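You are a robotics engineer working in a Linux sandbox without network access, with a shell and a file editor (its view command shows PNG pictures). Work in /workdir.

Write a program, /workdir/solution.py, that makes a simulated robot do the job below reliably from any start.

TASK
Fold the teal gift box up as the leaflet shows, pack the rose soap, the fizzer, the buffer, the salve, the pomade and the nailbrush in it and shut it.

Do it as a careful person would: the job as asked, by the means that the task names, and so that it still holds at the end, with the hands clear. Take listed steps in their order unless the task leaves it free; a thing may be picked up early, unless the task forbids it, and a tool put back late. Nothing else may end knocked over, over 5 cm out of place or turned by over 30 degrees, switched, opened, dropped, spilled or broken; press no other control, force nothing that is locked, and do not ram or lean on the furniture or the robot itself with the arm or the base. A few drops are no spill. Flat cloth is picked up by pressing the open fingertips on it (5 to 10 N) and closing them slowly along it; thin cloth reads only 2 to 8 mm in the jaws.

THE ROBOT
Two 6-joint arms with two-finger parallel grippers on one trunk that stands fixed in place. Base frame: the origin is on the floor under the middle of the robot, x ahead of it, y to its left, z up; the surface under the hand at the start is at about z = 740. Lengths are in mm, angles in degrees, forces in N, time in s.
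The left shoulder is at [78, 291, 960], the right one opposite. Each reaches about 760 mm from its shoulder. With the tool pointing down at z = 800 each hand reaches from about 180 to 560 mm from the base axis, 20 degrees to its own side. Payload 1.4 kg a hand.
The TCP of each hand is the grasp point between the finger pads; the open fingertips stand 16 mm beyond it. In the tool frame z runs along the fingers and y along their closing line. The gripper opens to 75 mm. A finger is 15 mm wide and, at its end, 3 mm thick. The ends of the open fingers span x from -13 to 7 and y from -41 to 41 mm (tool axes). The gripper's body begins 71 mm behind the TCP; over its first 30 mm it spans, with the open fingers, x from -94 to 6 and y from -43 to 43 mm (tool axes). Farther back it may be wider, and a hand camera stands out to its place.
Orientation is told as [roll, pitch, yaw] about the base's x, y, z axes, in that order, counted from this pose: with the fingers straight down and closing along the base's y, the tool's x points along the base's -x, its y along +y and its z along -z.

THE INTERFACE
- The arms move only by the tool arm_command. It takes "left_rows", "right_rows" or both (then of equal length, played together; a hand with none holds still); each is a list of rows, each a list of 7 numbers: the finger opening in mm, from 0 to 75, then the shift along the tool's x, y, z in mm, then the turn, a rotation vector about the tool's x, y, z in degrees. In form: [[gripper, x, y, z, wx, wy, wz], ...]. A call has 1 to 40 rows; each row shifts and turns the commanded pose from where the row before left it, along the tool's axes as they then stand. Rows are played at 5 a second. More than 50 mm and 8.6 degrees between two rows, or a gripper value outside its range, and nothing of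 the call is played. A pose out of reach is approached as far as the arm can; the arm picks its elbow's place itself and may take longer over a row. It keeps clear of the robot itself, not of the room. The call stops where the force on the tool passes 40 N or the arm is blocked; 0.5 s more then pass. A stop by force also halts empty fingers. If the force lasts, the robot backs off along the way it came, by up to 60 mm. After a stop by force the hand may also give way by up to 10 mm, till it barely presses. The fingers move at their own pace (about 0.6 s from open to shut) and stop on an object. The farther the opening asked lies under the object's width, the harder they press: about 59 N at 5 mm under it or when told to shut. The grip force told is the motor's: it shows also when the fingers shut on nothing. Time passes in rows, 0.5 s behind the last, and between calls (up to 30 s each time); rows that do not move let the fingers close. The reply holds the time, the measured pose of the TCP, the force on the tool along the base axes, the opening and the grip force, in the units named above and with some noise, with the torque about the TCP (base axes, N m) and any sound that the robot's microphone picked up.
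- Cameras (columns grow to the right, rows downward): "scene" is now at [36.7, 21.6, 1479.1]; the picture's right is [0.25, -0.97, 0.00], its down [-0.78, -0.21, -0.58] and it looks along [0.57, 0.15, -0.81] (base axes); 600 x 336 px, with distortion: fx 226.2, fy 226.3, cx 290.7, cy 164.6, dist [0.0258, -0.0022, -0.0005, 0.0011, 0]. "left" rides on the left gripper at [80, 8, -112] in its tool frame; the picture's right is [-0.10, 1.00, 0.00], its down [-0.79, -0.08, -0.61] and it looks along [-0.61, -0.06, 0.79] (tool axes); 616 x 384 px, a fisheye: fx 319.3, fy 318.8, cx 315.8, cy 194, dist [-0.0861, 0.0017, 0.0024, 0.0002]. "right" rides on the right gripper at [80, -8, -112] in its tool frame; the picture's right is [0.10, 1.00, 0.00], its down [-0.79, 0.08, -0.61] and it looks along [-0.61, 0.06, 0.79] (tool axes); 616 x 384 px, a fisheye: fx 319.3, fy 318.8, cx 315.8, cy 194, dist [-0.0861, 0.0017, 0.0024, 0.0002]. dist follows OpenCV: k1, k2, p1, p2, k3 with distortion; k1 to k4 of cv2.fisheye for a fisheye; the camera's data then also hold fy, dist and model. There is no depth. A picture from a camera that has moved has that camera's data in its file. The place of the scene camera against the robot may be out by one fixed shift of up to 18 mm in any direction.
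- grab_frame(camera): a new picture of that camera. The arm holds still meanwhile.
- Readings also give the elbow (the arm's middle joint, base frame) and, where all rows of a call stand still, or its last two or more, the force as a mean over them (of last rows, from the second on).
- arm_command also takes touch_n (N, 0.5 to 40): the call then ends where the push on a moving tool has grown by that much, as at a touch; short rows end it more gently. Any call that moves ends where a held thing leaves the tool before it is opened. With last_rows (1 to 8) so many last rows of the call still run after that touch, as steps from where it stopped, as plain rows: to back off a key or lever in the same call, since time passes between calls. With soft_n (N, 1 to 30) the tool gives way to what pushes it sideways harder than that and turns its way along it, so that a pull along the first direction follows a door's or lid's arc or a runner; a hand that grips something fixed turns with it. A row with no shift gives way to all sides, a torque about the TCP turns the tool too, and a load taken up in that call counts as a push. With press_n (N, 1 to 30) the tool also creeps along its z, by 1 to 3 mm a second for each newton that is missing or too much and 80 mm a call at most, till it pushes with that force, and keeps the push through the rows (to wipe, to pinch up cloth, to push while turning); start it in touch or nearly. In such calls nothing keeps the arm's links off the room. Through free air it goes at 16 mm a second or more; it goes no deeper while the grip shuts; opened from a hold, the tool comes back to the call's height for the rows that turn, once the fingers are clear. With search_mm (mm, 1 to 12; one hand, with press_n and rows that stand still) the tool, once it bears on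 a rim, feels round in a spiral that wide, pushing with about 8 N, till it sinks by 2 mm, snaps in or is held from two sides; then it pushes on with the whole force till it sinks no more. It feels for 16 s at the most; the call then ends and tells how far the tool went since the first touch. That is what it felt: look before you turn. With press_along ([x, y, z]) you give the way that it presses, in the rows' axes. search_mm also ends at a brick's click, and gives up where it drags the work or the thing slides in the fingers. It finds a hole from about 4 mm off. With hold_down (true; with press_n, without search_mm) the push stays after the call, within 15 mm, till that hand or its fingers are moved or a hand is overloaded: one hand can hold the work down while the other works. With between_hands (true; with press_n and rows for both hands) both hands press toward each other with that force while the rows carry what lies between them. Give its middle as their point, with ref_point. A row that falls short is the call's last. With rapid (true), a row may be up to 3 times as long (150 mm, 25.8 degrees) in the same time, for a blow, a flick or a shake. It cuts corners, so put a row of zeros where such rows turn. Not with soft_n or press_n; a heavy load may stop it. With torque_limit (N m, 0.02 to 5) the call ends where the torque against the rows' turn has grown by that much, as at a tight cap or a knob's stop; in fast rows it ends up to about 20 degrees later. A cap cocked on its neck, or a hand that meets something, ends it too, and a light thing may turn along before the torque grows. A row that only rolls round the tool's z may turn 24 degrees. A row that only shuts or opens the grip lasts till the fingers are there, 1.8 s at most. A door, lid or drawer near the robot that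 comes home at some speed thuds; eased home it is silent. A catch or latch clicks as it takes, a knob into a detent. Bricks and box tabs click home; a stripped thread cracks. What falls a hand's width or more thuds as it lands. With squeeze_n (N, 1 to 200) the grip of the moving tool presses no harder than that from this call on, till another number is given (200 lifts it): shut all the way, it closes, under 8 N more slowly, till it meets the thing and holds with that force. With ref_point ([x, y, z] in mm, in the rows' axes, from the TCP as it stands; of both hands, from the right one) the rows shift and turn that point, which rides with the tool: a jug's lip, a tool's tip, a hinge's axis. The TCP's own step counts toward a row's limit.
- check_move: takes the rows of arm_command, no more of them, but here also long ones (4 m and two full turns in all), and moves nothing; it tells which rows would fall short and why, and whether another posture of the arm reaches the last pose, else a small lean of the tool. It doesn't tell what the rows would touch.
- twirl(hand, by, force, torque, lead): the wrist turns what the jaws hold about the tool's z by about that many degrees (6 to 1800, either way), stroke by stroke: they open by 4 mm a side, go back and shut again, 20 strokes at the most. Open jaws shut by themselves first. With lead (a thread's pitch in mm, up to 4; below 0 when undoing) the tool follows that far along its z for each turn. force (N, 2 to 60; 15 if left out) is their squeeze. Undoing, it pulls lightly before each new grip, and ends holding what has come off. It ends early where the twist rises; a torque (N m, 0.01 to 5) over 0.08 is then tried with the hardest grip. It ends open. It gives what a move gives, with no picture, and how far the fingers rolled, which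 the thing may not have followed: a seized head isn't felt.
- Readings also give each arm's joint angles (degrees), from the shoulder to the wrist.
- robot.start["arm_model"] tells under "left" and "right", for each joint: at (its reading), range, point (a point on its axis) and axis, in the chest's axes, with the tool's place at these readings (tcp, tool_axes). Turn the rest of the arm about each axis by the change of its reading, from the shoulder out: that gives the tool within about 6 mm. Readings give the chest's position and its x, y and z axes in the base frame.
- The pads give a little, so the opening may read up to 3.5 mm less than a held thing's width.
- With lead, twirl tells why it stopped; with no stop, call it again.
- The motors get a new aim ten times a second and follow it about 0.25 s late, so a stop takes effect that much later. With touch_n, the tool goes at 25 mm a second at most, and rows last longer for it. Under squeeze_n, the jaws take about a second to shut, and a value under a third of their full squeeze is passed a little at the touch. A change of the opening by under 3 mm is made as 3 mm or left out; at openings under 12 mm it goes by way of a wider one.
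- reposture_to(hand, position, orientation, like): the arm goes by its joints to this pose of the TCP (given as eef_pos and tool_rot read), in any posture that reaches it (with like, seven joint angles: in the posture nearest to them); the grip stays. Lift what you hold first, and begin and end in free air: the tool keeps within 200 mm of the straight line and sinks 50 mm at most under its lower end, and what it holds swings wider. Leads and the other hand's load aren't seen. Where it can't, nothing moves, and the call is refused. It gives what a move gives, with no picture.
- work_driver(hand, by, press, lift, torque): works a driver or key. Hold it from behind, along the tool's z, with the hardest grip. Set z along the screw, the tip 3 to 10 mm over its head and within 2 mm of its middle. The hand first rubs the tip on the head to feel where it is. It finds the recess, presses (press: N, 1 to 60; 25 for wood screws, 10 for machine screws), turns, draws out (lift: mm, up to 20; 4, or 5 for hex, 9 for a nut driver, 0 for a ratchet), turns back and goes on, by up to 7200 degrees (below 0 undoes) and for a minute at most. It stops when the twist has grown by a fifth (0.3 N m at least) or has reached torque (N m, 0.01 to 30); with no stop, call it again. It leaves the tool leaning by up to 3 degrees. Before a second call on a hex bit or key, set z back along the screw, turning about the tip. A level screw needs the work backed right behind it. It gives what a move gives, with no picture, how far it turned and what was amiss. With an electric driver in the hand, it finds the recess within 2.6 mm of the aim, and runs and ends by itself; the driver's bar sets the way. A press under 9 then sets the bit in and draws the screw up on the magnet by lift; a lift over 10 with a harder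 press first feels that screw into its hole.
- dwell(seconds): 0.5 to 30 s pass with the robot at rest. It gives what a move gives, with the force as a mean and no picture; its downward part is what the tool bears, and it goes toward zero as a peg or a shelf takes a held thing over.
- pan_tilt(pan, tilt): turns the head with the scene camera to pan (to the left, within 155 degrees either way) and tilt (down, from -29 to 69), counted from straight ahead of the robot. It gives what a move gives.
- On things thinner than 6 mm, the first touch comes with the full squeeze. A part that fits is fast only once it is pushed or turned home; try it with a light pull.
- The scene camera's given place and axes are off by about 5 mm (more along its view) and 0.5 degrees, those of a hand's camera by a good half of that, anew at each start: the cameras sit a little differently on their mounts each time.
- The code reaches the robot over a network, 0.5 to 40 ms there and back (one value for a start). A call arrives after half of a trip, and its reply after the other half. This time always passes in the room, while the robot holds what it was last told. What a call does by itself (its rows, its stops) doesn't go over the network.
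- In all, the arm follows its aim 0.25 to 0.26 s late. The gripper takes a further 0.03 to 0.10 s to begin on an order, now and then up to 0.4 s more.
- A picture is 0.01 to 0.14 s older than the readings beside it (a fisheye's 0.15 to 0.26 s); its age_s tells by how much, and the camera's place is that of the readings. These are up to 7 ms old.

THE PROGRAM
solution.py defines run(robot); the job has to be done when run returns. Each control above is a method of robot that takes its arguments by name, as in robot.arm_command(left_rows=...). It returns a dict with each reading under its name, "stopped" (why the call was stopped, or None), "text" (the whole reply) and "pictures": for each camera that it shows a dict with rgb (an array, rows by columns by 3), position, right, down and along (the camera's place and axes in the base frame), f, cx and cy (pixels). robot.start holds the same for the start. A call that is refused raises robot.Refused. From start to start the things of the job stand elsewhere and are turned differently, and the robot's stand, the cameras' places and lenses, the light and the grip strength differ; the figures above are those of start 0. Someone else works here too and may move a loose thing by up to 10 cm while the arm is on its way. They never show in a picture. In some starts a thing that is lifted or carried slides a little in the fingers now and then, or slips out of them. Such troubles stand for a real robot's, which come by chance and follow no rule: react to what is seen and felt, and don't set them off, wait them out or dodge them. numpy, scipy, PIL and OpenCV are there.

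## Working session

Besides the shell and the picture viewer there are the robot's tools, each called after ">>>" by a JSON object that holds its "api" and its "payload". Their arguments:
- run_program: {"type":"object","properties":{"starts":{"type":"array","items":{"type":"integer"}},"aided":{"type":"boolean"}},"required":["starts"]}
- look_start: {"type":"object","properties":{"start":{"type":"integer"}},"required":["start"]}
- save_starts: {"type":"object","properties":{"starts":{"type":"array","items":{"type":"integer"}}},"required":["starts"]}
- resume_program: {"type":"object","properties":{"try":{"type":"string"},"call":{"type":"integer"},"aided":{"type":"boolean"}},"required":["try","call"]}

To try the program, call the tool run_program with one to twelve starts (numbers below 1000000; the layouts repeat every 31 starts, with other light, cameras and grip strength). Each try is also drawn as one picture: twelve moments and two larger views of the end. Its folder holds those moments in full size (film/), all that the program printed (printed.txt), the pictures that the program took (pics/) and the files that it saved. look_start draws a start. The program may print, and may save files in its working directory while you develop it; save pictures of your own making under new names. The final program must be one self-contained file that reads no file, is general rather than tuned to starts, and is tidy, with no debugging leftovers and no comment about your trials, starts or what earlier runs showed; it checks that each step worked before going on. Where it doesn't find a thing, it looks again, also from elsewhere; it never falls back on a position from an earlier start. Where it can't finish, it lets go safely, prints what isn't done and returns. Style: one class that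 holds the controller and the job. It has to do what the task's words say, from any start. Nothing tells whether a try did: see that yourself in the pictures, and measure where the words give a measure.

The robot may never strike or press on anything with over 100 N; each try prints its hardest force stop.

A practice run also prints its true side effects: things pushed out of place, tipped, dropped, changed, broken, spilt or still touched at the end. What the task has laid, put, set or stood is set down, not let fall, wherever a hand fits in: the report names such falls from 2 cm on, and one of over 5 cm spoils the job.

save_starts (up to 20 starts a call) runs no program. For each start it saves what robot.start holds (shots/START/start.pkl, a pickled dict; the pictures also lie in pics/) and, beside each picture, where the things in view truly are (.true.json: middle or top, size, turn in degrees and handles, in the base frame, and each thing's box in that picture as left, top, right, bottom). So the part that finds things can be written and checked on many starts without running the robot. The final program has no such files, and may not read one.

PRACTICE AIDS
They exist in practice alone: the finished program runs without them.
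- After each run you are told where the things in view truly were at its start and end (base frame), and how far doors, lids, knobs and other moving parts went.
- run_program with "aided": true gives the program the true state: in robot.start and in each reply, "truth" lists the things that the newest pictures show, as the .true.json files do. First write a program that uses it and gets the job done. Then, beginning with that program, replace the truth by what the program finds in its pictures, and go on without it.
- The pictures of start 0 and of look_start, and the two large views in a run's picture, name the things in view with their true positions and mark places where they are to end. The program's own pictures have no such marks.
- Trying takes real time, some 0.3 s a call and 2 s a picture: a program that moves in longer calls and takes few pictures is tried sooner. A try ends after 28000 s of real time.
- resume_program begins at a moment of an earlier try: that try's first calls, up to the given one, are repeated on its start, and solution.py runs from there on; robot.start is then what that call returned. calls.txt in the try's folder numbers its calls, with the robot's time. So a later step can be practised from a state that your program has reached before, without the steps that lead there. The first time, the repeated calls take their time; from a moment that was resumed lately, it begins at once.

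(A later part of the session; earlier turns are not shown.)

```bash
cd /workdir && sed -n 1,300p src/a_head.py
```

```text
"""Fold the teal mailer box, pack the six toiletries in it and shut it.

Lengths are in mm, angles in degrees, forces in N.  The box frame has its origin under
the middle of the box's floor, x away from the robot, y toward the lid and z up.
"""
import re
from contextlib import suppress
from functools import partial
from itertools import product
from types import SimpleNamespace

import cv2
import numpy as np
from scipy.optimize import least_squares
from scipy.spatial.transform import Rotation

EX, EY, EZ = np.eye(3)
TABLE = 740.0
DECK_X, DECK_Z = 180.0, 893.0  # front edge of the robot's deck
SIDE = {"left": 1.0, "right": -1.0}
SHOULDER = {hand: np.array([60.0, 300.0 * side, 960.0]) for hand, side in SIDE.items()}
OTHER = {"left": "right", "right": "left"}

TIP = np.array([0.0, 0.0, 16.0])  # between the fingertips, in tool axes
PAD = np.array([0.0, 0.0, 8.0])  # where the fingers hold an item
JOINT_LOW = np.array([-148.0, -88.0, 18.0, -88.0, 2.0, -118.0])
JOINT_HIGH = np.array([148.0, 118.0, 150.0, 88.0, 178.0, 118.0])
PARKED = np.array([-45.0, 5.0, 92.0, 75.0, 90.0, 0.0])
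JOINT_FRICTION = np.array([0.28, 0.72, 0.55, 0.42, 0.40, 0.45])  # lag it causes
JOINT_STIFFNESS = np.array([80.0, 80.0, 80.0, 10.0, 10.0, 10.0])  # N m / rad
JOINT_GIVE = np.array([0.02, 0.02, 0.03, 0.55, 0.6, 0.6])  # degrees / N m, unseen by the motors
# Arm calibration: joint offsets, base shift, base tilt, sag, camera turn, camera shift.
CAL_MEAN = np.r_[np.zeros(9), 0.0, -1.3, 0.06, 0.05, 0.4, 0.7, np.zeros(6)]
CAL_SPREAD = np.r_[[3.5] * 6, 25, 15, 15, 0.7, 0.7, 0.05, 0.1, 0.3, 0.5, [0.4] * 3, [4.0] * 3]

# An item's slot is its place in the box, ahead and to the left of the middle.  Its look is how
# it shows against the table from afar: lightness, red less green, blue less green, and strength.
# Its match is how well it stands out at least from near by; the shiny tin mirrors the table.
ITEM_FIELDS = "name", "length", "width", "height", "round", "slot", "look", "match"
ITEMS = [
    ("rose soap", 52, 34, 20, False, (0, -29), (0.19, 0.13, 0.21, 0.30), 0.33),
    ("fizzer", 36, 36, 20, False, (54, -35), (0.12, -0.02, 0.36, 0.32), 0.33),
    ("salve", 36, 36, 18, True, (-54, -35), (0.25, -0.05, 0.11, 0.23), 0.18),
    ("pomade", 42, 42, 19, True, (0, 33), (0.16, -0.15, 0.07, 0.30), 0.33),
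    ("buffer", 56, 24, 20, False, (55, 28), (0.02, -0.19, 0.28, 0.31), 0.31),
    ("nailbrush", 60, 28, 13, False, (-55, 27), (-0.34, 0.03, -0.06, 0.17), 0.33),
]
LOOK_SPREAD = np.array([0.08, 0.025, 0.03, 0.04])
MAP = np.dstack(np.mgrid[150:900:2.5, -720:720:2.5])  # x and y of the table map's cells

# Where the box is worked on: its least x, its least distance behind the table's edge, and its y.
STATIONS = {
    "far wall": (375, 55, -40),
    "near wall": (410, 113, -40),
    "ears": (375, 45, -10),
    "front wall": (380, 80, -10),
    "far wing": (400, 60, -105),
    "near wing": (400, 108, -105),
    "flap": (400, 60, -105),
    "lid": (390, 50, -80),
    "packing": (375, 62, 0),
}

DARK = 22.0  # colours cannot be told below this brightness
CARD = 3.0
GENTLE = 10.0  # squeeze on the items
ASIDE = 42.0  # x at which one hand works the front wall, to leave room for the other
# Ways to grip a flat panel: how much lower than the other the finger at its edge is, and squeeze.
PRIES = [(3.6, 13.0), (4.3, 13.0), (3.8, 22.0), (2.7, 13.0)]
# The lid's edges: the angle that each should rest at, and the most that it is folded by.
LID_EDGES = [("near wing", 93, 170), ("far wing", 93, 170), ("flap", 54, 108)]
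LOW = 34.0  # a panel raised by less than this does not slide up a finger
ABOVE = 0.0, 75.0, 65.0, 45.0  # roll, opening, height and offset of a pinch held over its crease


def unit(v):
    v = np.asarray(v, float)
    return v / np.linalg.norm(v, axis=-1, keepdims=True)


def cos(a):
    return np.cos(np.radians(a))


def sin(a):
    return np.sin(np.radians(a))


def turn(vector):
    """Matrix of a rotation vector."""
    return cv2.Rodrigues(np.radians(np.asarray(vector, float)))[0]


def turn_vector(matrix):
    return Rotation.from_matrix(matrix).as_rotvec(degrees=True)


def tool_axes(along, camera_side):
    """Tool orientation from the way the fingers point and the side its camera is on."""
    z = unit(along)
    x = unit(camera_side - np.dot(camera_side, z) * z)
    return np.column_stack([x, np.cross(z, x), z])


def frame(axes, origin):
    T = np.eye(4)
    T[:3, :3], T[:3, 3] = axes, origin
    return T


def place(T, points):
    return np.asarray(points, float) @ T[:3, :3].T + T[:3, 3]


def inverse_kinematics(hand, p, R):
    """Joint angles of the nominal arm for a TCP pose, None if it is too far."""
    s, x, z = SIDE[hand], R[:, 0], R[:, 2]
    wrist = p - 166.2 * z - 44.0 * x - SHOULDER[hand]
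    azimuth = np.arctan2(wrist[1], wrist[0])
    out = np.array([np.cos(azimuth), np.sin(azimuth), 0.0])
    across = np.array([-out[1], out[0], 0.0])
    pitch = np.arctan2(z @ out, z[2]) % (2 * np.pi)
    r = wrist @ out - 73.9 * np.sin(pitch) - 20.0
    h = wrist[2] - 73.9 * np.cos(pitch)
    bend = (r * r + h * h - 264.0**2 - 252.2**2) / (2 * 264.0 * 252.2)
    if abs(bend) > 1:
        return None
    elbow = np.arccos(bend)
    q2 = np.arctan2(r, h) - np.arctan2(252.2 * np.sin(elbow), 264.0 + 252.2 * bend)
    q3 = elbow + np.radians(13.76)
    lean = np.arcsin(np.clip(z @ across, -1, 1))
    link = out * np.sin(pitch) + EZ * np.cos(pitch)
    x0 = out * np.cos(pitch) - EZ * np.sin(pitch)
    y0 = across * np.cos(lean) - link * np.sin(lean)
    roll = np.arctan2(x @ y0, x @ x0)
    return np.degrees([-s * azimuth, q2, q3, pitch - q2 - q3, np.pi / 2 + s * lean, -s * roll])


def forward_kinematics(hand, q):
    """TCP, tool axes, joint places and joint axes of the nominal arm."""
    s = SIDE[hand]
    out = np.array([cos(q[0]), -s * sin(q[0]), 0.0])
    across = np.array([-out[1], out[0], 0.0])
    pitch = q[1] + q[2] + q[3]
    upper, fore, link, x0 = (
        out * sin(a) + EZ * cos(a) for a in (q[1], q[1] + q[2] - 13.76, pitch, pitch + 90)
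    )
    foot = SHOULDER[hand]
    places = np.cumsum([foot, 20.0 * out, 264.0 * upper, 252.2 * fore, 73.9 * link, 0 * out], 0)
    lean = s * (q[4] - 90)
    z = link * cos(lean) + across * sin(lean)
    y0 = across * cos(lean) - link * sin(lean)
    x, y = x0 * cos(q[5]) - s * y0 * sin(q[5]), y0 * cos(q[5]) + s * x0 * sin(q[5])
    axes = np.array([-s * EZ, across, across, across, -s * x0, -s * z])
    return places[4] + 166.2 * z + 44.0 * x, np.column_stack([x, y, z]), places, axes


def joint_errors(hand, q, cal):
    """True minus read joint angles: fixed offsets and the sag under the arm's weight."""
    _, R, places, axes = forward_kinematics(hand, q)
    middles = np.vstack([(places[1:4] + places[2:5]) / 2, places[4] + R @ [10.0, 0.0, 62.0]])
    weights = np.array([1.3, 0.9, 0.45, 1.15]) * 9.81e-3
    errors = cal[:6].copy()
    for j in range(1, 5):
        lever = weights[j - 1 :] @ (middles[j - 1 :] - places[j])
        errors[j] += cal[10 + j] * (lever[0] * axes[j, 1] - lever[1] * axes[j, 0])
    return errors


def true_pose(hand, q, cal):
    """Calibrated TCP, tool axes and joint places for joint readings."""
    p, R, places, _ = forward_kinematics(hand, q + joint_errors(hand, q, cal))
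    tilt = turn([cal[9], cal[10], 0.0])
    T = frame(tilt, places[0] + cal[6:9] - tilt @ places[0])
    return place(T, p), tilt @ R, place(T, places)


def true_joints(hand, p, R, cal):
    """Joint readings that put the real TCP at a pose, None if it is too far."""
    tilt = turn([cal[9], cal[10], 0.0])
    foot = SHOULDER[hand]
    q = inverse_kinematics(hand, tilt.T @ (p - foot - cal[6:9]) + foot, tilt.T @ R)
    return None if q is None else q - joint_errors(hand, q - cal[:6], cal)


def joint_margin(q):
    return -99.0 if q is None else min((q - JOINT_LOW).min(), (JOINT_HIGH - q).min())


def arm_spheres(hand, q, cal, opening):
    """Rows of x, y, z, radius that cover fingers, gripper, camera and arm."""
    s = SIDE[hand]
    spheres = []
    for back in (3, 10, 18, 27, 38, 52, 70):
        radius = 2.5 + 0.15 * back
        for x in np.linspace(9 - radius, radius - 5 - 0.69 * back, 2 if back < 15 else 4):
            y = opening / 2 + radius - 1
            spheres += [(x, y, 16 - back, radius), (x, -y, 16 - back, radius)]
    for y in np.linspace(-1, 1, 11) * (opening / 2 + 18):
        spheres += [(0, y, -70, 8), (-86, y, -66, 8)]
    spheres += [(x, y, -86, 17) for x in (-79, -56, -32, -9) for y in (-28, 0, 28)]
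    spheres += [(-44, 0, z, 32) for z in (-112, -138, -164)]
    spheres += [(x, 8 * s, -127, 9) for x in range(0, 72, 12)] + [(88, 8 * s, -122, 22)]
    spheres = np.array(spheres, float)
    p, R, places = true_pose(hand, q, cal)
    spheres[:, :3] = spheres[:, :3] @ R.T + p
    motor = s * forward_kinematics(hand, q)[3][4]
    links = [(*(places[4] + 50 * motor), 38), (*((places[3] + places[4]) / 2 + 30 * motor), 30)]
    links += [(*c, 40) for c in np.linspace(places[3], places[2], 8)]
    links += [(*c, 50) for c in np.linspace(places[2], places[1], 6)]
    return np.vstack([spheres, links])


def make_panels():
    """The flat blank: each panel's parent, crease, outward direction, length and outline."""

    def mirrored(points):
        return [(-x, y) for x, y in points[::-1]]

    def panel(parent, crease, outward, outline):
        outline = np.array(outline, float)
        return SimpleNamespace(
            parent=parent,
            crease=np.array([*crease, CARD / 2]),
            outward=np.array([*outward, 0.0]),
            length=((outline - crease) @ outward).max(),
            outline=outline,
        )

    middle = {
        "floor": (None, 0.0, 1, [(96.5, -81.6), (96.5, 81.6)]),
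        "front wall": ("floor", -81.6, -1, [(97.7, -130.7), (97.7, -81.6)]),
        "rim": ("front wall", -130.7, -1, [(94, -137.3), (94, -130.7)]),
        "inner wall": ("rim", -137.3, -1, [(91, -183.3), (94, -137.3)]),
        "back wall": ("floor", 81.6, 1, [(95.5, 81.6), (95.5, 130.6)]),
        "lid": ("back wall", 130.6, 1, [(92, 130.6), (92, 283.7)]),
        "flap": ("lid", 283.7, 1, [(87, 283.7), (75, 324.7)]),
    }
    panels = {
        name: panel(parent, (0, y), (0, way), half + mirrored(half))
        for name, (parent, y, way, half) in middle.items()
    }
    wall = [(96.5, -78), (145.6, -78), (145.6, 78), (96.5, 78)]
    front_ear = [(99, -78), (99, -137.5), (133, -137.5), (144, -119), (144, -78)]
    back_ear = [(99, 78), (144, 78), (144, 117), (133, 134.5), (99, 134.5)]
    wing = [(92, 137.5), (100, 139.5), (108, 144), (117.5, 154.5), (133, 181), (133, 261)]
    for side, s, shape in (("near", -1, mirrored), ("far", 1, list)):
        name = side + " wall"
        panels[name] = panel("floor", (96.5 * s, 0), (s, 0), shape(wall))
        panels[side + " front ear"] = panel(name, (121 * s, -78), (0, -1), shape(front_ear))
        panels[side + " back ear"] = panel(name, (121 * s, 78), (0, 1), shape(back_ear))
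        panels[side + " wing"] = panel("lid", (92 * s, 221), (s, 0), shape(wing + [(92, 276.5)]))
    return panels


PANELS = make_panels()
CREASES = list(PANELS)[1:]
EARS = [name for name in CREASES if name.endswith(" ear")]
TRAY = ["front wall", "rim", "inner wall", "near wall", "far wall"]
TRAY += ["near front ear", "far front ear"]  # the panels that the tabs lock square


def panel_frames(box, angles):
    """For each panel the transform from the flat blank to where it is folded to."""
    frames = {"floor": box}
    for name in CREASES:
        panel = PANELS[name]
        R = turn(angles[name] * np.array([panel.outward[1], -panel.outward[0], 0.0]))
        frames[name] = frames[panel.parent] @ frame(R, panel.crease - R @ panel.crease)
    return frames


def make_edges():
    """Points and outward normals along every panel's outline, and the panels' face planes."""
    points, normals, owners, planes = [], [], [], []
    carried = np.zeros((len(PANELS), len(CREASES)))
    for index, (name, panel) in enumerate(PANELS.items()):
        faces = [(0, 0, -1, 0)]
        for a, b in zip(panel.outline, np.roll(panel.outline, -1, 0)):
            length = np.linalg.norm(b - a)
            normal = np.array([b[1] - a[1], a[0] - b[0]]) / length
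            faces.append((*normal, 0, -normal @ a))
            for t in np.linspace(3, length - 3, max(1, int(length / 5))):
                x, y = a + (b - a) * t / length
                on_tab = y < -183 and 42 < abs(x) < 80
                if not on_tab:
                    points.append((x, y, CARD / 2))
                    normals.append((*normal, 0))
                    owners.append(index)
        planes.append(faces + [(0, 0, 1, -CARD)] * (9 - len(faces)))
        while name != "floor":
            carried[index, CREASES.index(name)] = 1
            name = PANELS[name].parent
    points, normals, planes = np.array(points), np.array(normals), np.array(planes, float)
    beyond = planes[..., :3] @ (points + 0.5 * normals).T + planes[..., 3:]
    return SimpleNamespace(
        points=points,
        normals=normals,
        owners=np.array(owners),
        creased=(beyond < 0).all(1).any(0),
```

```bash
cd /workdir && cat src/b_motion.py src/g_job.py
```

```text
class BoxPacker:
    """The two-arm controller and the job.  A step that cannot be done raises RuntimeError."""

    def __init__(self, robot):
        self.robot = robot
        self.reading = robot.start
        self.arms = {}
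        for hand in SIDE:
            self.arms[hand] = SimpleNamespace(cal=CAL_MEAN.copy(), opening=75.0, box=None)
            self.resync(hand)
        self.head = np.eye(4)  # correction of the scene camera's given place
        self.box = np.eye(4)  # mirrored when the lid lies to the robot's right
        self.angles = dict.fromkeys(CREASES, 0.0)
        self.worked = set()  # creases that the present step may have changed
        self.clicks = 0
        self.locked = {}  # angles that the tabs have fixed
        self.front_hand, self.lid_hand = "right", "left"
        self.items = [SimpleNamespace(**dict(zip(ITEM_FIELDS, row)), packed=False) for row in ITEMS]
        self.load = None  # the hand that carries an item, and where it took it
        self.table = None
        self.set_share = 0.68  # share of a fold beyond its elastic range that the card keeps

    # ------------------------------------------------------------------ motion

    def joints(self, hand):
        """Joint readings, made finer by the tool's pose, less what a push bends the arm by."""
        angles = Rotation.from_euler("xyz", self.reading[hand + "_tool_rot"], degrees=True)
        R = angles.as_matrix() @ np.diag([-1.0, 1.0, -1.0])
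        fine = inverse_kinematics(hand, np.array(self.reading[hand + "_eef_pos"]), R)
        read = np.delete(self.reading[hand + "_joint angles"], 2)
        read = read if fine is None else np.clip(fine, read - 0.05, read + 0.05)
        return read - self.arms[hand].bend

    def opening(self, hand):
        return self.reading[hand + "_opening"]

    def resync(self, hand):
        """Take the measured pose as the commanded one."""
        arm = self.arms[hand]
        arm.bend, arm.doubtful = np.zeros(6), True
        arm.goal = self.joints(hand)
        arm.command = forward_kinematics(hand, arm.goal)[:2]
        arm.lead, arm.push, arm.point, arm.queue = np.zeros(6), np.zeros(3), TIP, []

    def abandon(self, hand):
        """Drop a hand's queued moves; its command and its push stay as they are."""
        arm = self.arms[hand]
        arm.goal, arm.lead, arm.queue = self.joints(hand), np.zeros(6), []

    def feel_command(self, hand):
        """After a stop, find the exact command again: moving joints trail it by their friction."""
        arm = self.arms[hand]
        if arm.doubtful:
            arm.doubtful = False
            trails, goal = [], arm.goal
            for way in (1, -1):
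                self.add_goal(hand, goal + (way + 1) * JOINT_FRICTION * [1, -1, 1, -1, 1, 1])
                self.play()
                trails.append(inverse_kinematics(hand, *arm.command) - self.joints(hand))
            q = inverse_kinematics(hand, *arm.command) - np.mean(trails, 0)
            arm.command = forward_kinematics(hand, q)[:2]

    def pose(self, hand, point=TIP, q=None):
        """Where a point of the tool is, and the tool's axes."""
        p, R, _ = true_pose(hand, self.joints(hand) if q is None else q, self.arms[hand].cal)
        return p + R @ point, R

    def solve(self, hand, p, R, point=TIP):
        return true_joints(hand, p - R @ point, R, self.arms[hand].cal)

    def spheres(self, hand, q=None):
        q = self.joints(hand) if q is None else q
        return arm_spheres(hand, q, self.arms[hand].cal, self.opening(hand))

    def force(self, hand):
        """The push at the tool's working point, from how far each joint trails its command."""
        arm = self.arms[hand]
        q = self.joints(hand) + arm.bend
        p, R, places, axes = forward_kinematics(hand, q)
        levers = np.cross(axes, p + R @ arm.point - places) / 1000
        lag = np.degrees(levers) / (JOINT_STIFFNESS * JOINT_FRICTION)[:, None]
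        return np.linalg.pinv(lag) @ ((inverse_kinematics(hand, *arm.command) - q) / JOINT_FRICTION)

    def add_row(self, hand):
        """Queue the command that holds the goal against friction and gives the wanted push."""
        arm = self.arms[hand]
        p, R, places, axes = forward_kinematics(hand, arm.goal)
        torque = np.cross(axes, p + R @ arm.point - places) @ arm.push / 1000
        arm.bend = torque * JOINT_GIVE
        q = arm.goal + arm.lead + arm.bend + np.degrees(torque / JOINT_STIFFNESS)
        p, R = forward_kinematics(hand, np.clip(q, JOINT_LOW, JOINT_HIGH))[:2]
        arm.queue.append((arm.opening, p, R))

    def add_goal(self, hand, q):
        arm = self.arms[hand]
        step = q - arm.goal
        limit = np.maximum(JOINT_FRICTION, abs(arm.lead) - 0.1 * abs(step))
        arm.lead = np.clip(arm.lead + 3 * step, -limit, limit)
        arm.goal = q
        self.add_row(hand)

    def add_line(self, hand, p=None, R=None, point=None, opening=None, push=None, step=15.0):
        """Queue a straight move of a point of the tool; what is not given stays as it is."""
        arm = self.arms[hand]
        arm.point = arm.point if point is None else point
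        arm.opening = arm.opening if opening is None else float(np.clip(opening, 0, 75))
        p0, R0 = self.pose(hand, arm.point, arm.goal)
        push0 = arm.push
        shift = np.zeros(3) if p is None else p - p0
        twist = np.zeros(3) if R is None else turn_vector(R0.T @ R)
        more = np.zeros(3) if push is None else push - push0
        rows = [shift / step, twist / min(4, step / 2), more / min(4, step / 2)]
        count = int(np.linalg.norm(rows, axis=1).max()) + 1
        for t in np.arange(1, count + 1) / count:
            q = self.solve(hand, p0 + shift * t, R0 @ turn(twist * t), arm.point)
            if joint_margin(q) < -5:
                self.play()
                raise RuntimeError(f"the {hand} hand cannot reach")
            arm.push = push0 + more * t
            self.add_goal(hand, q)

    def next_rows(self, hand):
        """The rows that lead through as many of the queued poses as one call takes."""
        arm, rows = self.arms[hand], []
        while len(rows) < min(40, len(arm.queue)):
            (p, R), (opening, p1, R1) = arm.command, arm.queue[len(rows)]
            shift, twist = R.T @ (p1 - p), turn_vector(R.T @ R1)
            parts = max(1, np.linalg.norm(shift) / 48, np.linalg.norm(twist) / 8.4)
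            arm.command = p + R @ shift / parts, R @ turn(twist / parts)
            if parts > 1:
                arm.queue.insert(len(rows), (opening, *arm.command))
            rows.append(np.r_[opening, shift / parts, twist / parts].tolist())
        return rows

    def heed(self, reply):
        """Take in a reply.  A stop by force can come at any time; it resets both hands' commands."""
        self.reading = {**self.reading, **reply}
        self.clicks += reply["text"].count("click")
        if reply["stopped"] and "left the tool" not in reply["text"]:
            for hand in SIDE:
                self.resync(hand)
            raise RuntimeError(reply["stopped"])
        return reply

    def play(self, **options):
        """Send the queued moves of both arms, and check that they were carried out."""
        while any(arm.queue for arm in self.arms.values()):
            commands = [(arm, arm.command) for arm in self.arms.values()]
            rows = {hand: self.next_rows(hand) for hand in SIDE if self.arms[hand].queue}
            done = max(map(len, rows.values()))
            for hand, own in rows.items():
                own += [[own[-1][0]] + [0.0] * 6] * (done - len(own))
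            named = {hand + "_rows": own for hand, own in rows.items()}
            try:
                text = self.heed(self.robot.arm_command(**named, **options))["text"]
            except self.robot.Refused as refusal:
                for arm, command in commands:
                    arm.command, arm.queue = command, []
                raise RuntimeError(refusal) from refusal
            emptied = re.search(r"stopped in row (\d+).*left the tool", text)
            if emptied:
                done = int(emptied[1]) - 1
            elif "short by" in text:
                for hand, arm in self.arms.items():
                    self.abandon(hand)
                    arm.doubtful |= hand in rows
                    if hand in rows and np.linalg.norm(arm.push) < 4:
                        self.resync(hand)
                raise RuntimeError("an arm fell short of its way")
            for hand, arm in self.arms.items():
                arm.queue = arm.queue[done:]
                if emptied:
                    arm.command = forward_kinematics(hand, self.joints(hand) + arm.bend)[:2]
                    arm.doubtful = True
                    self.add_row(hand)

    def grip(self, hand, opening, squeeze=15.0):
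        self.arms[hand].opening = float(np.clip(opening, 0, 75))
        self.add_row(hand)
        self.play(squeeze_n=squeeze)

    def move(self, hand, *where, squeeze=None, **how):
        self.add_line(hand, *where, **how)
        self.play(**({"squeeze_n": squeeze} if squeeze else {}))

    def wait(self, seconds=0.5):
        self.heed(self.robot.dwell(seconds=seconds))

    def settle(self, hand, tolerance=1.2):
        """Take out what friction has left between the goal and the arm."""
        arm = self.arms[hand]
        for _ in range(3):
            miss = self.pose(hand)[0] - self.pose(hand, q=arm.goal)[0]
            if np.linalg.norm(miss) < tolerance:
                break
            error = arm.goal - self.joints(hand)
            way = np.sign(error)
            lead = way * np.clip(way * arm.lead + abs(error), 0.7 * JOINT_FRICTION, 3.0)
            arm.lead = np.where(abs(error) < 0.07, arm.lead, lead)
            self.add_row(hand)
            self.play()

    def insist(self, hand, limit, tolerance=2.5):
        """Push harder, up to a limit, until the tool is at its goal.  Tells if it got there."""
        arm = self.arms[hand]
        for last in (False, False, False, False, True):
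            miss = self.pose(hand, arm.point, arm.goal)[0] - self.pose(hand, arm.point)[0]
            if last or np.linalg.norm(miss) < tolerance:
                return np.linalg.norm(miss) < tolerance
            p, R, places, axes = forward_kinematics(hand, arm.goal)
            levers = np.cross(axes, p + R @ arm.point - places)
            push = arm.push + np.linalg.solve(levers.T / JOINT_STIFFNESS @ levers, 1000 * miss)
            self.move(hand, push=push * min(1.0, limit / np.linalg.norm(push)), step=3.0)

    def headroom(self, hand, q, height, card):
        """How far the hand is above a height over the table, above the box and above the deck."""
        spheres = self.spheres(hand, q)[:-12]
        x, y, z, radius = *place(np.linalg.inv(self.box), spheres[:, :3]).T, spheres[:, 3]
        under = (abs(card[:, 1:2] - y) < radius + 25) & (abs(x) < radius + 125)
        floor = np.maximum(height, (under * card[:, 2:]).max(0) + 22)
        floor = np.maximum(floor, (spheres[:, 0] - radius < DECK_X) * (DECK_Z + 22 - TABLE))
        return (z - radius - floor).min()

    def add_swing(self, hand, goal, height=60.0, opening=None):
        """Queue a move by the joints, arched so that the hand passes over everything."""
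        if joint_margin(goal) < 0:
            raise RuntimeError(f"the {hand} hand cannot reach")
        arm = self.arms[hand]
        arm.opening = arm.opening if opening is None else opening
        card = card_points(panel_frames(np.eye(4), self.angles))
        count = int(abs((goal - arm.goal) / [3.0, 3.0, 4.0, 5.0, 5.0, 6.0]).max() * 1.3) + 2
        t, up = np.linspace(0, 1, count + 1), np.array([0.0, -1.0, 0.0, 0.0, 0.0, 0.0])
        path = arm.goal + np.outer(t - 0.06 * sin(360 * t), goal - arm.goal)
        needed = [
            next((a for a in range(45) if self.headroom(hand, q + a * up, height, card) > 0), 45)
            for q in path
        ]
        arch = (needed - 2.5 * count * abs(t - t[:, None])).max(1)
        rise = [path[0] + a * up for a in np.arange(2.5, arch[1], 2.5)]
        fall = [goal + a * up for a in np.arange(0, max(arch[-2], 1), 2.5)[::-1]]
        for q in (*rise, *(path + np.outer(arch, up))[1:-1], *fall):
            self.add_goal(hand, q)

    def park(self, *hands):
        for hand in hands:
            if abs(self.arms[hand].goal - PARKED).max() > 0.01:
                self.add_swing(hand, PARKED, 100.0)
        self.play()
        for hand in hands:
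            self.feel_command(hand)

    def box_pose(self, box, at, along, side, offset=np.zeros(3)):
        """Room pose for a pose in the box frame; offset leads from the tip to the point meant."""
        B = box[:3, :3]
        R = tool_axes(B @ along, B @ side)
        return place(box, at), R, TIP + R.T @ B @ offset

    def add_reach(self, hand, *pose, push=None, **how):
        """Queue a straight move in the box frame, as this hand last saw the box."""
        box = self.arms[hand].box
        push = None if push is None else box[:3, :3] @ push
        self.add_line(hand, *self.box_pose(box, *pose), push=push, **how)

    def reach(self, hand, *pose, squeeze=None, **how):
        self.add_reach(hand, *pose, **how)
        self.play(**({"squeeze_n": squeeze} if squeeze else {}))

    def hover(self, hand, *pose, height=60.0, opening=None):
        self.arms[hand].box = self.box
        self.add_swing(hand, self.solve(hand, *self.box_pose(self.box, *pose)), height, opening)
        self.play()

    def margin(self, hand, *pose):
        return joint_margin(self.solve(hand, *self.box_pose(self.box, *pose)))

    def in_box(self, hand):
        """Where the tool's working point is in the box frame."""
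        arm = self.arms[hand]
        return place(np.linalg.inv(arm.box), self.pose(hand, arm.point)[0])

    def lift(self, hand, height=75.0):
        """Stop pressing and go straight up."""
        arm = self.arms[hand]
        self.add_line(hand, push=np.zeros(3))
        p = self.pose(hand, arm.point, arm.goal)[0]
        self.move(hand, np.r_[p[:2], max(p[2], TABLE + height)], step=12.0)

    # --------------------------------------------------------------------- job

    def release(self, hand):
        """Stop pressing, open wide about the lower fingertip and draw back along the fingers."""
        self.move(hand, push=0 * EZ)
        p, R = self.pose(hand)
        gap, lower = self.opening(hand), np.clip(-5 * R[2, 1], -1, 1) * EY / 2
        if gap > 1.5 and p[2] < TABLE + 65:
            p = p + R @ lower * gap
            wide = 32.0 if self.locked and hand == self.front_hand else 70.0
            for gap in np.linspace(gap, max(gap, wide), 6)[1:]:
                self.add_line(hand, p, R, TIP + lower * gap, gap)
            self.play()
        p = self.pose(hand, q=self.arms[hand].goal)[0]
        self.move(hand, p - max(TABLE + 65 - p[2], 30) * R[:, 2], R, TIP, step=8.0)

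    def let_go(self):
        """Stop pressing and gripping, and take both hands out of the way."""
        for hand in SIDE:
            self.abandon(hand)
        if self.load:
            with suppress(RuntimeError):
                self.put_back()
        for hand in sorted(SIDE, key=lambda hand: -self.pose(hand)[0][2]):
            with suppress(RuntimeError):
                self.release(hand)
        with suppress(RuntimeError):
            self.park(*SIDE)

    def attempt(self, name, step):
        """Do a step; after a mishap let go, find the box again and start the step anew."""
        self.worked = set()
        for tried in range(9):
            try:
                if tried and self.table:
                    self.find_box(changed=list(self.worked))
                step()
                return True
            except (RuntimeError, ValueError, cv2.error) as mishap:
                print(f"Could not {name}: {mishap}")
                self.let_go()
        return False

    def steps(self):
        return [
            ("calibrate the arms", self.calibrate),
            ("make room for the blank", self.clear_table),
            ("fold the far wall", partial(self.fold_side_wall, "far wall")),
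            ("fold the near wall", partial(self.fold_side_wall, "near wall")),
            ("fold the ears", self.fold_ears),
            ("crease the inner wall", self.crease_inner_wall),
            ("lock the front wall", self.fold_front),
            ("fold the wings and the flap", self.fold_lid_edges),
            ("raise the back wall", self.raise_back_wall),
            ("pack the box", self.pack),
            ("shut the lid", self.shut),
        ]

    def run(self):
        steps = self.steps()
        while steps and self.attempt(*steps[0]):
            steps.pop(0)
        if steps:
            print("Not done:", ", ".join(name for name, _ in steps))
        else:
            print("The box is folded, packed and shut.")


def run(robot):
    BoxPacker(robot).run()
```

```bash
cd /workdir && cat src/f_items.py src/a_items.py
```

```text
    # ------------------------------------------------------------------- items

    def others(self, item):
        return [other for other in self.items if other is not item]

    def find_items(self):
        """With both arms out of the way, find the table and the items that are not packed yet."""
        self.park(*SIDE)
        missing = [item for item in self.items if not item.packed]
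        for pan, tilt in ((0, 54), (28, 54), (-28, 54), (0, 42), (0, 68)):
            self.heed(self.robot.pan_tilt(pan=pan, tilt=tilt))
            view = self.snap("scene")
            table = survey(view)
            self.table = self.table or table
            matches = [
                (np.linalg.norm((look - item.look) / LOOK_SPREAD), spot, item)
                for (spot, look), item in product(zip(table.spots, table.looks), missing)
            ]
            for unlikeness, spot, item in sorted(matches, key=lambda match: match[0]):
                placed = [other for other in self.items if other not in missing]
                free = all(item_distance(other, spot) > 8 for other in placed)
                if item in missing and free and unlikeness < 6:
                    score, spot, yaw = fit_item(view, item, spot, placed, self.table.edge)
                    if score > 0.75 * item.match:
                        item.spot, item.yaw = spot, yaw
                        missing.remove(item)
            if not missing:
                return
        raise RuntimeError(f"the {missing[0].name} cannot be found")

    def inspect(self, hand, item):
        """Measure an item's place from a hand's camera."""
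        self.feel_command(hand)
        view = self.snap(hand)
        score, spot, yaw = fit_item(view, item, item.spot, self.others(item), self.table.edge)
        if score < item.match:
            raise RuntimeError(f"the {item.name} is not where it was")
        item.spot, item.yaw = spot, yaw

    def clearance(self, hand, q, opening, item):
        """How far a hand is from the box, the other items, the leaflet, the deck and the table."""
        spheres = arm_spheres(hand, q, self.arms[hand].cal, opening)[:-12]
        centres, (x, y, z, radius) = spheres[:, :3], spheres.T
        ahead, beside = self.table.stand.T[..., None]
        stand = np.hypot(np.maximum(ahead + 0.3 * (z - TABLE) - x, 0), beside - y)
        gaps = [item_distance(other, centres) for other in self.others(item)]
        gaps = [np.maximum(gap, z - TABLE - 22) for gap in gaps]
        gaps.append(card_distance(panel_frames(self.box, self.angles), centres))
        gaps.append(stand.min(0, initial=1e3) - 10)
        gaps.append(np.maximum(x - DECK_X, z - DECK_Z - 10))
        gaps.append(np.where(radius > 15, z - TABLE - 12, np.inf))
        return (np.min(gaps, 0) - radius).min()

    def posture(self, hand, item, p, R, opening):
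        """A pose of the finger pads, the place above it, and how much room the arm has there."""
        above = p + 62 * EZ - 20 * R[:, 2] * [1, 1, 0]
        deep, low, high = (self.solve(hand, at, R, PAD) for at in (p - 4 * EZ, p + 6 * EZ, above))
        room = min(joint_margin(deep), joint_margin(low) - 4, joint_margin(high) - 4, 20)
        if room > 0:
            room = min(room, 2 * self.clearance(hand, low, opening, item) + 4)
        return SimpleNamespace(p=p, R=R, above=above, q=high, opening=opening, room=room)

    def grasp(self, hand, item, spot, yaw, pitch, opening):
        """The best hold on an item at a spot, with the tool pitched about its closing line."""
        postures = []
        for heading in range(0, 360, 30) if yaw is None else (yaw, yaw + 180):
            side = turn(heading * EZ) @ EX
            R = tool_axes(-EZ * cos(pitch) - side * sin(pitch), side)
            posture = self.posture(hand, item, np.array([*spot, TABLE + 11]), R, opening)
            posture.heading = heading
            posture.merit = posture.room + 2 * side[:2] @ unit(SHOULDER[hand][:2] - spot)
            postures.append(posture)
        return max(postures, key=lambda posture: (posture.room > 0, posture.merit))

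    def plan_carry(self, hand, item, spot, yaw):
        """How a hand best takes an item to a spot, at any yaw if none is given; None if it can't."""
        plans = []
        for across, pitch in product((0,) if item.round else (0, 90), range(-34, 39, 6)):
            span = item.length if across else item.width
            heading = None if item.round else item.yaw + across
            take = self.grasp(hand, item, item.spot, heading, pitch, min(span + 24, 75))
            if take.room > 0:
                heading = None if yaw is None else yaw + across
                give = self.grasp(hand, item, spot, heading, pitch, span + 8)
                merit = min(take.merit, give.merit) - 0.15 * abs(pitch - 8) - 0.3 * span
                if give.room > 0:
                    plans.append((merit, SimpleNamespace(take=take, give=give, across=across, span=span)))
        return max(plans, key=lambda entry: entry[0], default=(0, None))[1]

    def go_above(self, hand, posture, opening=None):
        self.park(OTHER[hand])
        self.add_swing(hand, posture.q, 45.0, opening)
        self.play()

    def touch_down(self, hand, p, R):
        """Lower the finger pads to a point, where the fingers or their load should come to rest."""
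        self.move(hand, p + 24 * EZ, R, PAD, step=10.0)
        self.settle(hand, 2.0)
        self.add_line(hand, p + 6 * EZ, step=5.0)
        self.move(hand, p - 4 * EZ, push=-2 * EZ, step=2.5)
        height = self.pose(hand, PAD)[0][2] - p[2]
        self.move(hand, p + (height + 1) * EZ, push=0 * EZ)
        return height

    def take(self, hand, item, plan):
        self.grip(hand, plan.take.opening)
        if self.touch_down(hand, plan.take.p, plan.take.R) > 10:
            raise RuntimeError(f"the fingers do not get round the {item.name}")
        self.move(hand, self.pose(hand, PAD, self.arms[hand].goal)[0] + 3 * EZ)
        self.load = hand, plan.take
        self.grip(hand, 0.0, GENTLE)
        self.wait()
        self.check_hold(hand, item)
        self.move(hand, plan.take.above, step=8.0)
        self.check_hold(hand, item)

    def check_hold(self, hand, item):
        if self.opening(hand) < item.height - 5:
            raise RuntimeError(f"the {item.name} is not held")

    def put_back(self):
        """Set an item that is still in the fingers down where it was taken."""
        (hand, posture), self.load = self.load, None
        if self.opening(hand) > 8:
            self.go_above(hand, posture)
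            self.touch_down(hand, posture.p, posture.R)
            self.grip(hand, self.opening(hand) + 12)

    def give(self, hand, item, plan, p, R):
        self.check_hold(hand, item)
        self.touch_down(hand, p, R)
        self.grip(hand, self.opening(hand) + 9)
        self.load = None
        self.move(hand, p + plan.give.above - plan.give.p, step=8.0)
        item.spot, item.yaw = p[:2], plan.give.heading - plan.across
        self.grip(hand, 75.0)
        self.inspect(hand, item)

    def fetch(self, hand, item, spot, yaw=None):
        """Pick an item up so that it can be put down at a spot.  Gives the plan, if any."""
        plan = self.plan_carry(hand, item, spot, yaw)
        for tolerance in (10, 10, 25, np.inf):
            if plan is None:
                return None
            self.go_above(hand, plan.take, 75.0)
            self.inspect(hand, item)
            before, plan = plan.take, self.plan_carry(hand, item, spot, yaw)
            if plan:
                moved = before.p - plan.take.p + (before.R - plan.take.R) @ [20, 0, -20]
                if np.linalg.norm(moved) < tolerance:
                    self.go_above(hand, plan.take)
                    self.take(hand, item, plan)
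                    return plan
        return None

    def rake(self, hand, item):
        """Draw an item that is too far to grasp nearer, with a fingertip pressed on it."""
        out = unit([*(item.spot - SHOULDER[hand][:2]), 0.0])

        def plan(*sides):
            postures = []
            for pitch, side, beyond in product(range(30, 71, 4), sides, (-4, 2, 8)):
                R = tool_axes(out * sin(pitch) - EZ * cos(pitch), side)
                p = [*item.spot, TABLE + 22] + beyond * out - R @ (TIP - PAD)
                posture = self.posture(hand, item, p, R, 0.0)
                postures.append(((posture.room > 0, posture.room + 2 * beyond), posture))
            best = max(postures, key=lambda entry: entry[0])[1]
            if best.room <= 0:
                raise RuntimeError(f"the {item.name} is out of reach")
            return best

        posture = plan(np.cross(EZ, out), np.cross(out, EZ))
        self.go_above(hand, posture, 0.0)
        self.inspect(hand, item)
        posture = plan(posture.R[:, 0])
        p = posture.p + self.touch_down(hand, posture.p, posture.R) * EZ
        self.add_line(hand, push=-4 * EZ)
        self.move(hand, p - 70 * out, push=-4 * EZ - 2 * out, step=5.0)
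        self.lift(hand, 85)
        item.spot = item.spot - 55 * out[:2]

    def hands_for(self, item):
        return sorted(SIDE, key=lambda hand: np.linalg.norm(item.spot - SHOULDER[hand][:2]))

    def swept(self, points):
        """How far points are outside the area that the blank passes over between its stations."""
        poses = [self.box] + [self.station(name) for name in ("far wall", "near wall", "ears")]
        area = cv2.convexHull(np.float32([place(T, EDGES.points)[:, :2] for T in poses]).reshape(-1, 2))
        return -np.array([cv2.pointPolygonTest(area, tuple(point), True) for point in points])

    def set_aside(self, item):
        """Move an item to a free spot beside the blank's way that is within easy reach."""
        hand = self.hands_for(item)[0]
        spots = self.table.room
        reach = np.linalg.norm(spots - SHOULDER[hand][:2], axis=1)
        spots = spots[(reach < 475) & (spots[:, 0] > 325)]
        spots = spots[self.swept(spots) > item.length / 2 + 28]
        free = np.min([item_distance(other, spots) for other in self.others(item)], 0)
        merit = np.minimum(free - item.length / 2, 32) - 0.05 * abs(spots[:, 1]) + 0.01 * spots[:, 0]
        for spot in spots[np.argsort(-merit)[:15:5]]:
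            plan = self.fetch(hand, item, spot)
            if plan:
                self.go_above(hand, plan.give)
                return self.give(hand, item, plan, plan.give.p, plan.give.R)
        self.rake(hand, item)

    def in_the_way(self, item):
        reach = np.linalg.norm(item.spot - SHOULDER[self.hands_for(item)[0]][:2])
        return self.swept([item.spot])[0] < item.length / 2 + 16 or reach > 488 or item.spot[0] < 312

    def clear_table(self):
        """Set aside the items that lie where the blank must slide, or too far or near to pack."""
        for _ in range(14):
            self.find_items()
            waiting = [item for item in self.items if self.in_the_way(item)]
            if not waiting:
                return
            self.set_aside(min(waiting, key=lambda item: item.spot[0]))
        raise RuntimeError("the table cannot be cleared")

    def on_floor(self, box, item, spot, yaw):
        """Whether an item at a spot lies within the box's walls."""
        corners = spot + item_outline(item, yaw) - box[:2, 3]
        return (abs(corners @ box[:2, :2]) < [96, 80]).all()

    def free_slots(self, item, yaw):
        """Places in the box where there is room for an item, those nearest its own slot first."""
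        own = self.station("packing")[:3, :3] @ [*item.slot, CARD + 11]
        corners = item_outline(item, yaw)
        cover = np.vstack([corners, corners / 2, (corners + np.roll(corners, 1, 0)) / 2])
        shifts = product(range(-120, 121, 8), range(-80, 81, 8), [0])
        for slot in own + sorted(shifts, key=np.linalg.norm):
            spot = place(self.box, slot)[:2]
            free = all(item_distance(other, spot + cover).min() > 2 for other in self.others(item))
            if free and (abs(slot[:2] + corners @ self.box[:2, :2]) < [84, 66]).all():
                yield slot

    def pack_item(self, item):
        yaw = 90 + np.degrees(np.arctan2(self.box[1, 0], self.box[0, 0]))
        slots, plan = list(self.free_slots(item, yaw))[:30:2], None
        for slot, hand in product(slots, self.hands_for(item)):
            plan = self.fetch(hand, item, place(self.box, slot)[:2], yaw)
            if plan:
                before = self.box[:3, :3]
                self.go_above(hand, plan.give)
                self.check_hold(hand, item)
                self.look(hand)
                p, R = place(self.arms[hand].box, slot), self.box[:3, :3] @ before.T @ plan.give.R
                self.give(hand, item, plan, p, R)
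                break
        item.packed = self.on_floor(self.box, item, item.spot, item.yaw)
        if not item.packed:
            if not plan:
                self.set_aside(item)
            raise RuntimeError(f"the {item.name} is not in the box")

    def pack(self):
        self.slide_tray("packing")
        self.find_items()
        for item in sorted(self.items, key=lambda item: (self.hands_for(item), -item.slot[0])):
            if not item.packed:
                self.pack_item(item)
        self.park(*SIDE)


def top_view(view, cells, z):
    """A picture as a map of the plane at height z; rows run along x, columns along y.

    Gives the logarithm of the colours, where the map is teal, and where it is in sight.
    """
    points = np.dstack([cells, np.full(cells.shape[:2], z)])
    pixels = project(view, points)
    seen = np.array([unhidden(view, row) for row in unit(points - view.eye)])
    return np.log(sample(view.rgb, pixels) + 8), sample(view.teal, pixels) > 0.5, seen


def disc(width):
    return cv2.getStructuringElement(cv2.MORPH_ELLIPSE, (width | 1, width | 1))


def grown(mask, by):
    return cv2.dilate(np.uint8(mask), disc(2 * by)) > 0


def wide_parts(mask, width):
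    return cv2.morphologyEx(np.uint8(mask), cv2.MORPH_OPEN, disc(width)) > 0


def blurred(image, width):
    return cv2.GaussianBlur(np.float32(image), (0, 0), width)


def front_edge(light, usable):
    """The x of the last straight step in brightness before the table's middle."""
    step = np.ma.masked_array(light[4:] - light[:-4], ~(usable[4:] & usable[:-4]))
    step = step[:110, abs(MAP[0, :, 1]) < 420]
    strength = np.where(step.count(1) > 40, abs(np.ma.median(step, 1)).filled(0), 1.0)
    last = np.flatnonzero(np.r_[True, strength[1:] > 0.1])[-1]
    first = max(last - 4, 0)
    return MAP[first + strength[first : last + 1].argmax() + 2, 0, 0]


def survey(view):
    """The table's extent and front edge, the leaflet's stand, and small things that stand out."""
    colour, teal, seen = top_view(view, MAP, TABLE)
    soft = blurred(colour, 1.6)
    hue = soft - soft.mean(2, keepdims=True)
    smooth = np.linalg.norm(np.gradient(soft, axis=(0, 1)), axis=(0, 3)) < 0.035
    light = colour.mean(2)
    edge = front_edge(light, seen & ~grown(teal, 3))
    middle = (abs(MAP - [edge + 170, 0]) < [130, 450]).all(2) & seen & ~teal
    plain = seen & smooth & (np.linalg.norm(hue - np.median(hue[middle], 0), axis=2) < 0.07)
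    plain &= (MAP[..., 0] > edge) & (abs(light - np.median(light[middle])) < 0.35)
    count, labels = cv2.connectedComponents(np.uint8(wide_parts(plain, 7)), connectivity=4)
    bare = (np.bincount(labels[middle], minlength=count)[labels] > 500) & (labels > 0)
    if not bare.any():
        raise RuntimeError("the table cannot be made out")
    hull = cv2.convexHull(cv2.findNonZero(np.uint8(bare)))
    top = cv2.fillConvexPoly(np.zeros(bare.shape, np.uint8), hull, 1) > 0
    box = grown(grown(wide_parts(teal, 13), 12) & teal, 3)
    stand = grown(wide_parts(top & seen & ~bare & ~grown(wide_parts(teal, 41), 25), 37), 1)
    known = grown(top, 4) & seen & ~box & ~stand
    ground = blurred(colour * bare[..., None], 10) / (blurred(bare, 10)[..., None] + 1e-9)
    contrast = np.where(known[..., None], np.exp(colour - ground) - 1, 0)
    detail = abs(colour - blurred(colour, 2)).mean(2) * known
    strength = blurred(np.minimum(3 * contrast.std(2) + detail, 0.35), 5)
    peaks = (strength == cv2.dilate(strength, disc(21))) & (strength > 0.07)
    r, g, b = blurred(contrast, 3.6)[peaks].T
    rays = unit(np.column_stack([MAP[peaks], np.full(len(r), TABLE)]) - view.eye)
    return SimpleNamespace(
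        room=MAP[::4, ::4][~grown(~top, 14)[::4, ::4]],
        edge=edge,
        stand=MAP[stand & ~np.roll(stand, 1, 0) & (MAP[..., 0] > 520)],
        spots=at_height(view, rays, TABLE + 11)[:, :2],
        looks=np.column_stack([(r + g + b) / 3, r - g, b - g, strength[peaks]]),
    )


def item_outline(item, yaw):
    """Corners of an item's footprint about its middle."""
    if item.round:
        angles = np.arange(0, 360, 15)
        return np.column_stack([cos(angles), sin(angles)]) * item.width / 2
    corners = np.array([(1, 1), (-1, 1), (-1, -1), (1, -1)]) * [item.length, item.width] / 2
    return corners @ turn(yaw * EZ)[:2, :2].T


def item_distance(item, points):
    """How far points of the table are from an item's footprint."""
    offsets = points[..., :2] - item.spot
    if item.round:
        return np.linalg.norm(offsets, axis=-1) - item.width / 2
    local = offsets @ turn(item.yaw * EZ)[:2, :2]
    return (abs(local) - [item.length / 2, item.width / 2]).max(-1)


def fit_item(view, item, spot, others, edge):
    """Match an item's silhouette near a spot.  Gives how well it stands out, its place and yaw."""

    def filled(points):
        hull = cv2.convexHull(np.int32((points[:, ::-1] + 60) * 16))
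        return cv2.fillConvexPoly(np.zeros((121, 121), np.float32), hull, 1, shift=4)

    for reach in (32, 5):
        cells = spot + np.dstack(np.mgrid[-90:91, -90:91])
        colour, teal, seen = top_view(view, cells, TABLE + item.height)
        known = seen & ~grown(teal, 3) & (cells[..., 0] > edge + 4)
        ground = np.median(colour[known | (known.mean() < 0.4)], 0)
        for other in others:
            known &= item_distance(other, cells) > 3
        hue = (blurred(colour, 1) - ground).std(2)
        detail = blurred(abs(blurred(colour, 0.7) - blurred(colour, 2.5)).mean(2), 1.5)
        strength = np.float32(np.minimum(10 * hue + 5 * detail, 1) * known)
        down = item.height / (view.eye[2] - TABLE)
        matches = []
        for yaw in range(0, 1 if item.round else 180, 4):
            corners = item_outline(item, yaw)
            body = filled(np.vstack([corners, corners + (view.eye[:2] - spot - corners) * down]))
            inner, ring = body + filled(corners), grown(body, 6) - body
            score = cv2.filter2D(strength, -1, inner / inner.sum() - ring / ring.sum())
            score[abs(cells - spot).max(2) > reach] = -1
            matches.append((score.max(), cells.reshape(-1, 2)[score.argmax()], yaw))
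        score, spot, yaw = max(matches, key=lambda match: match[0])
    return score, spot, yaw
```

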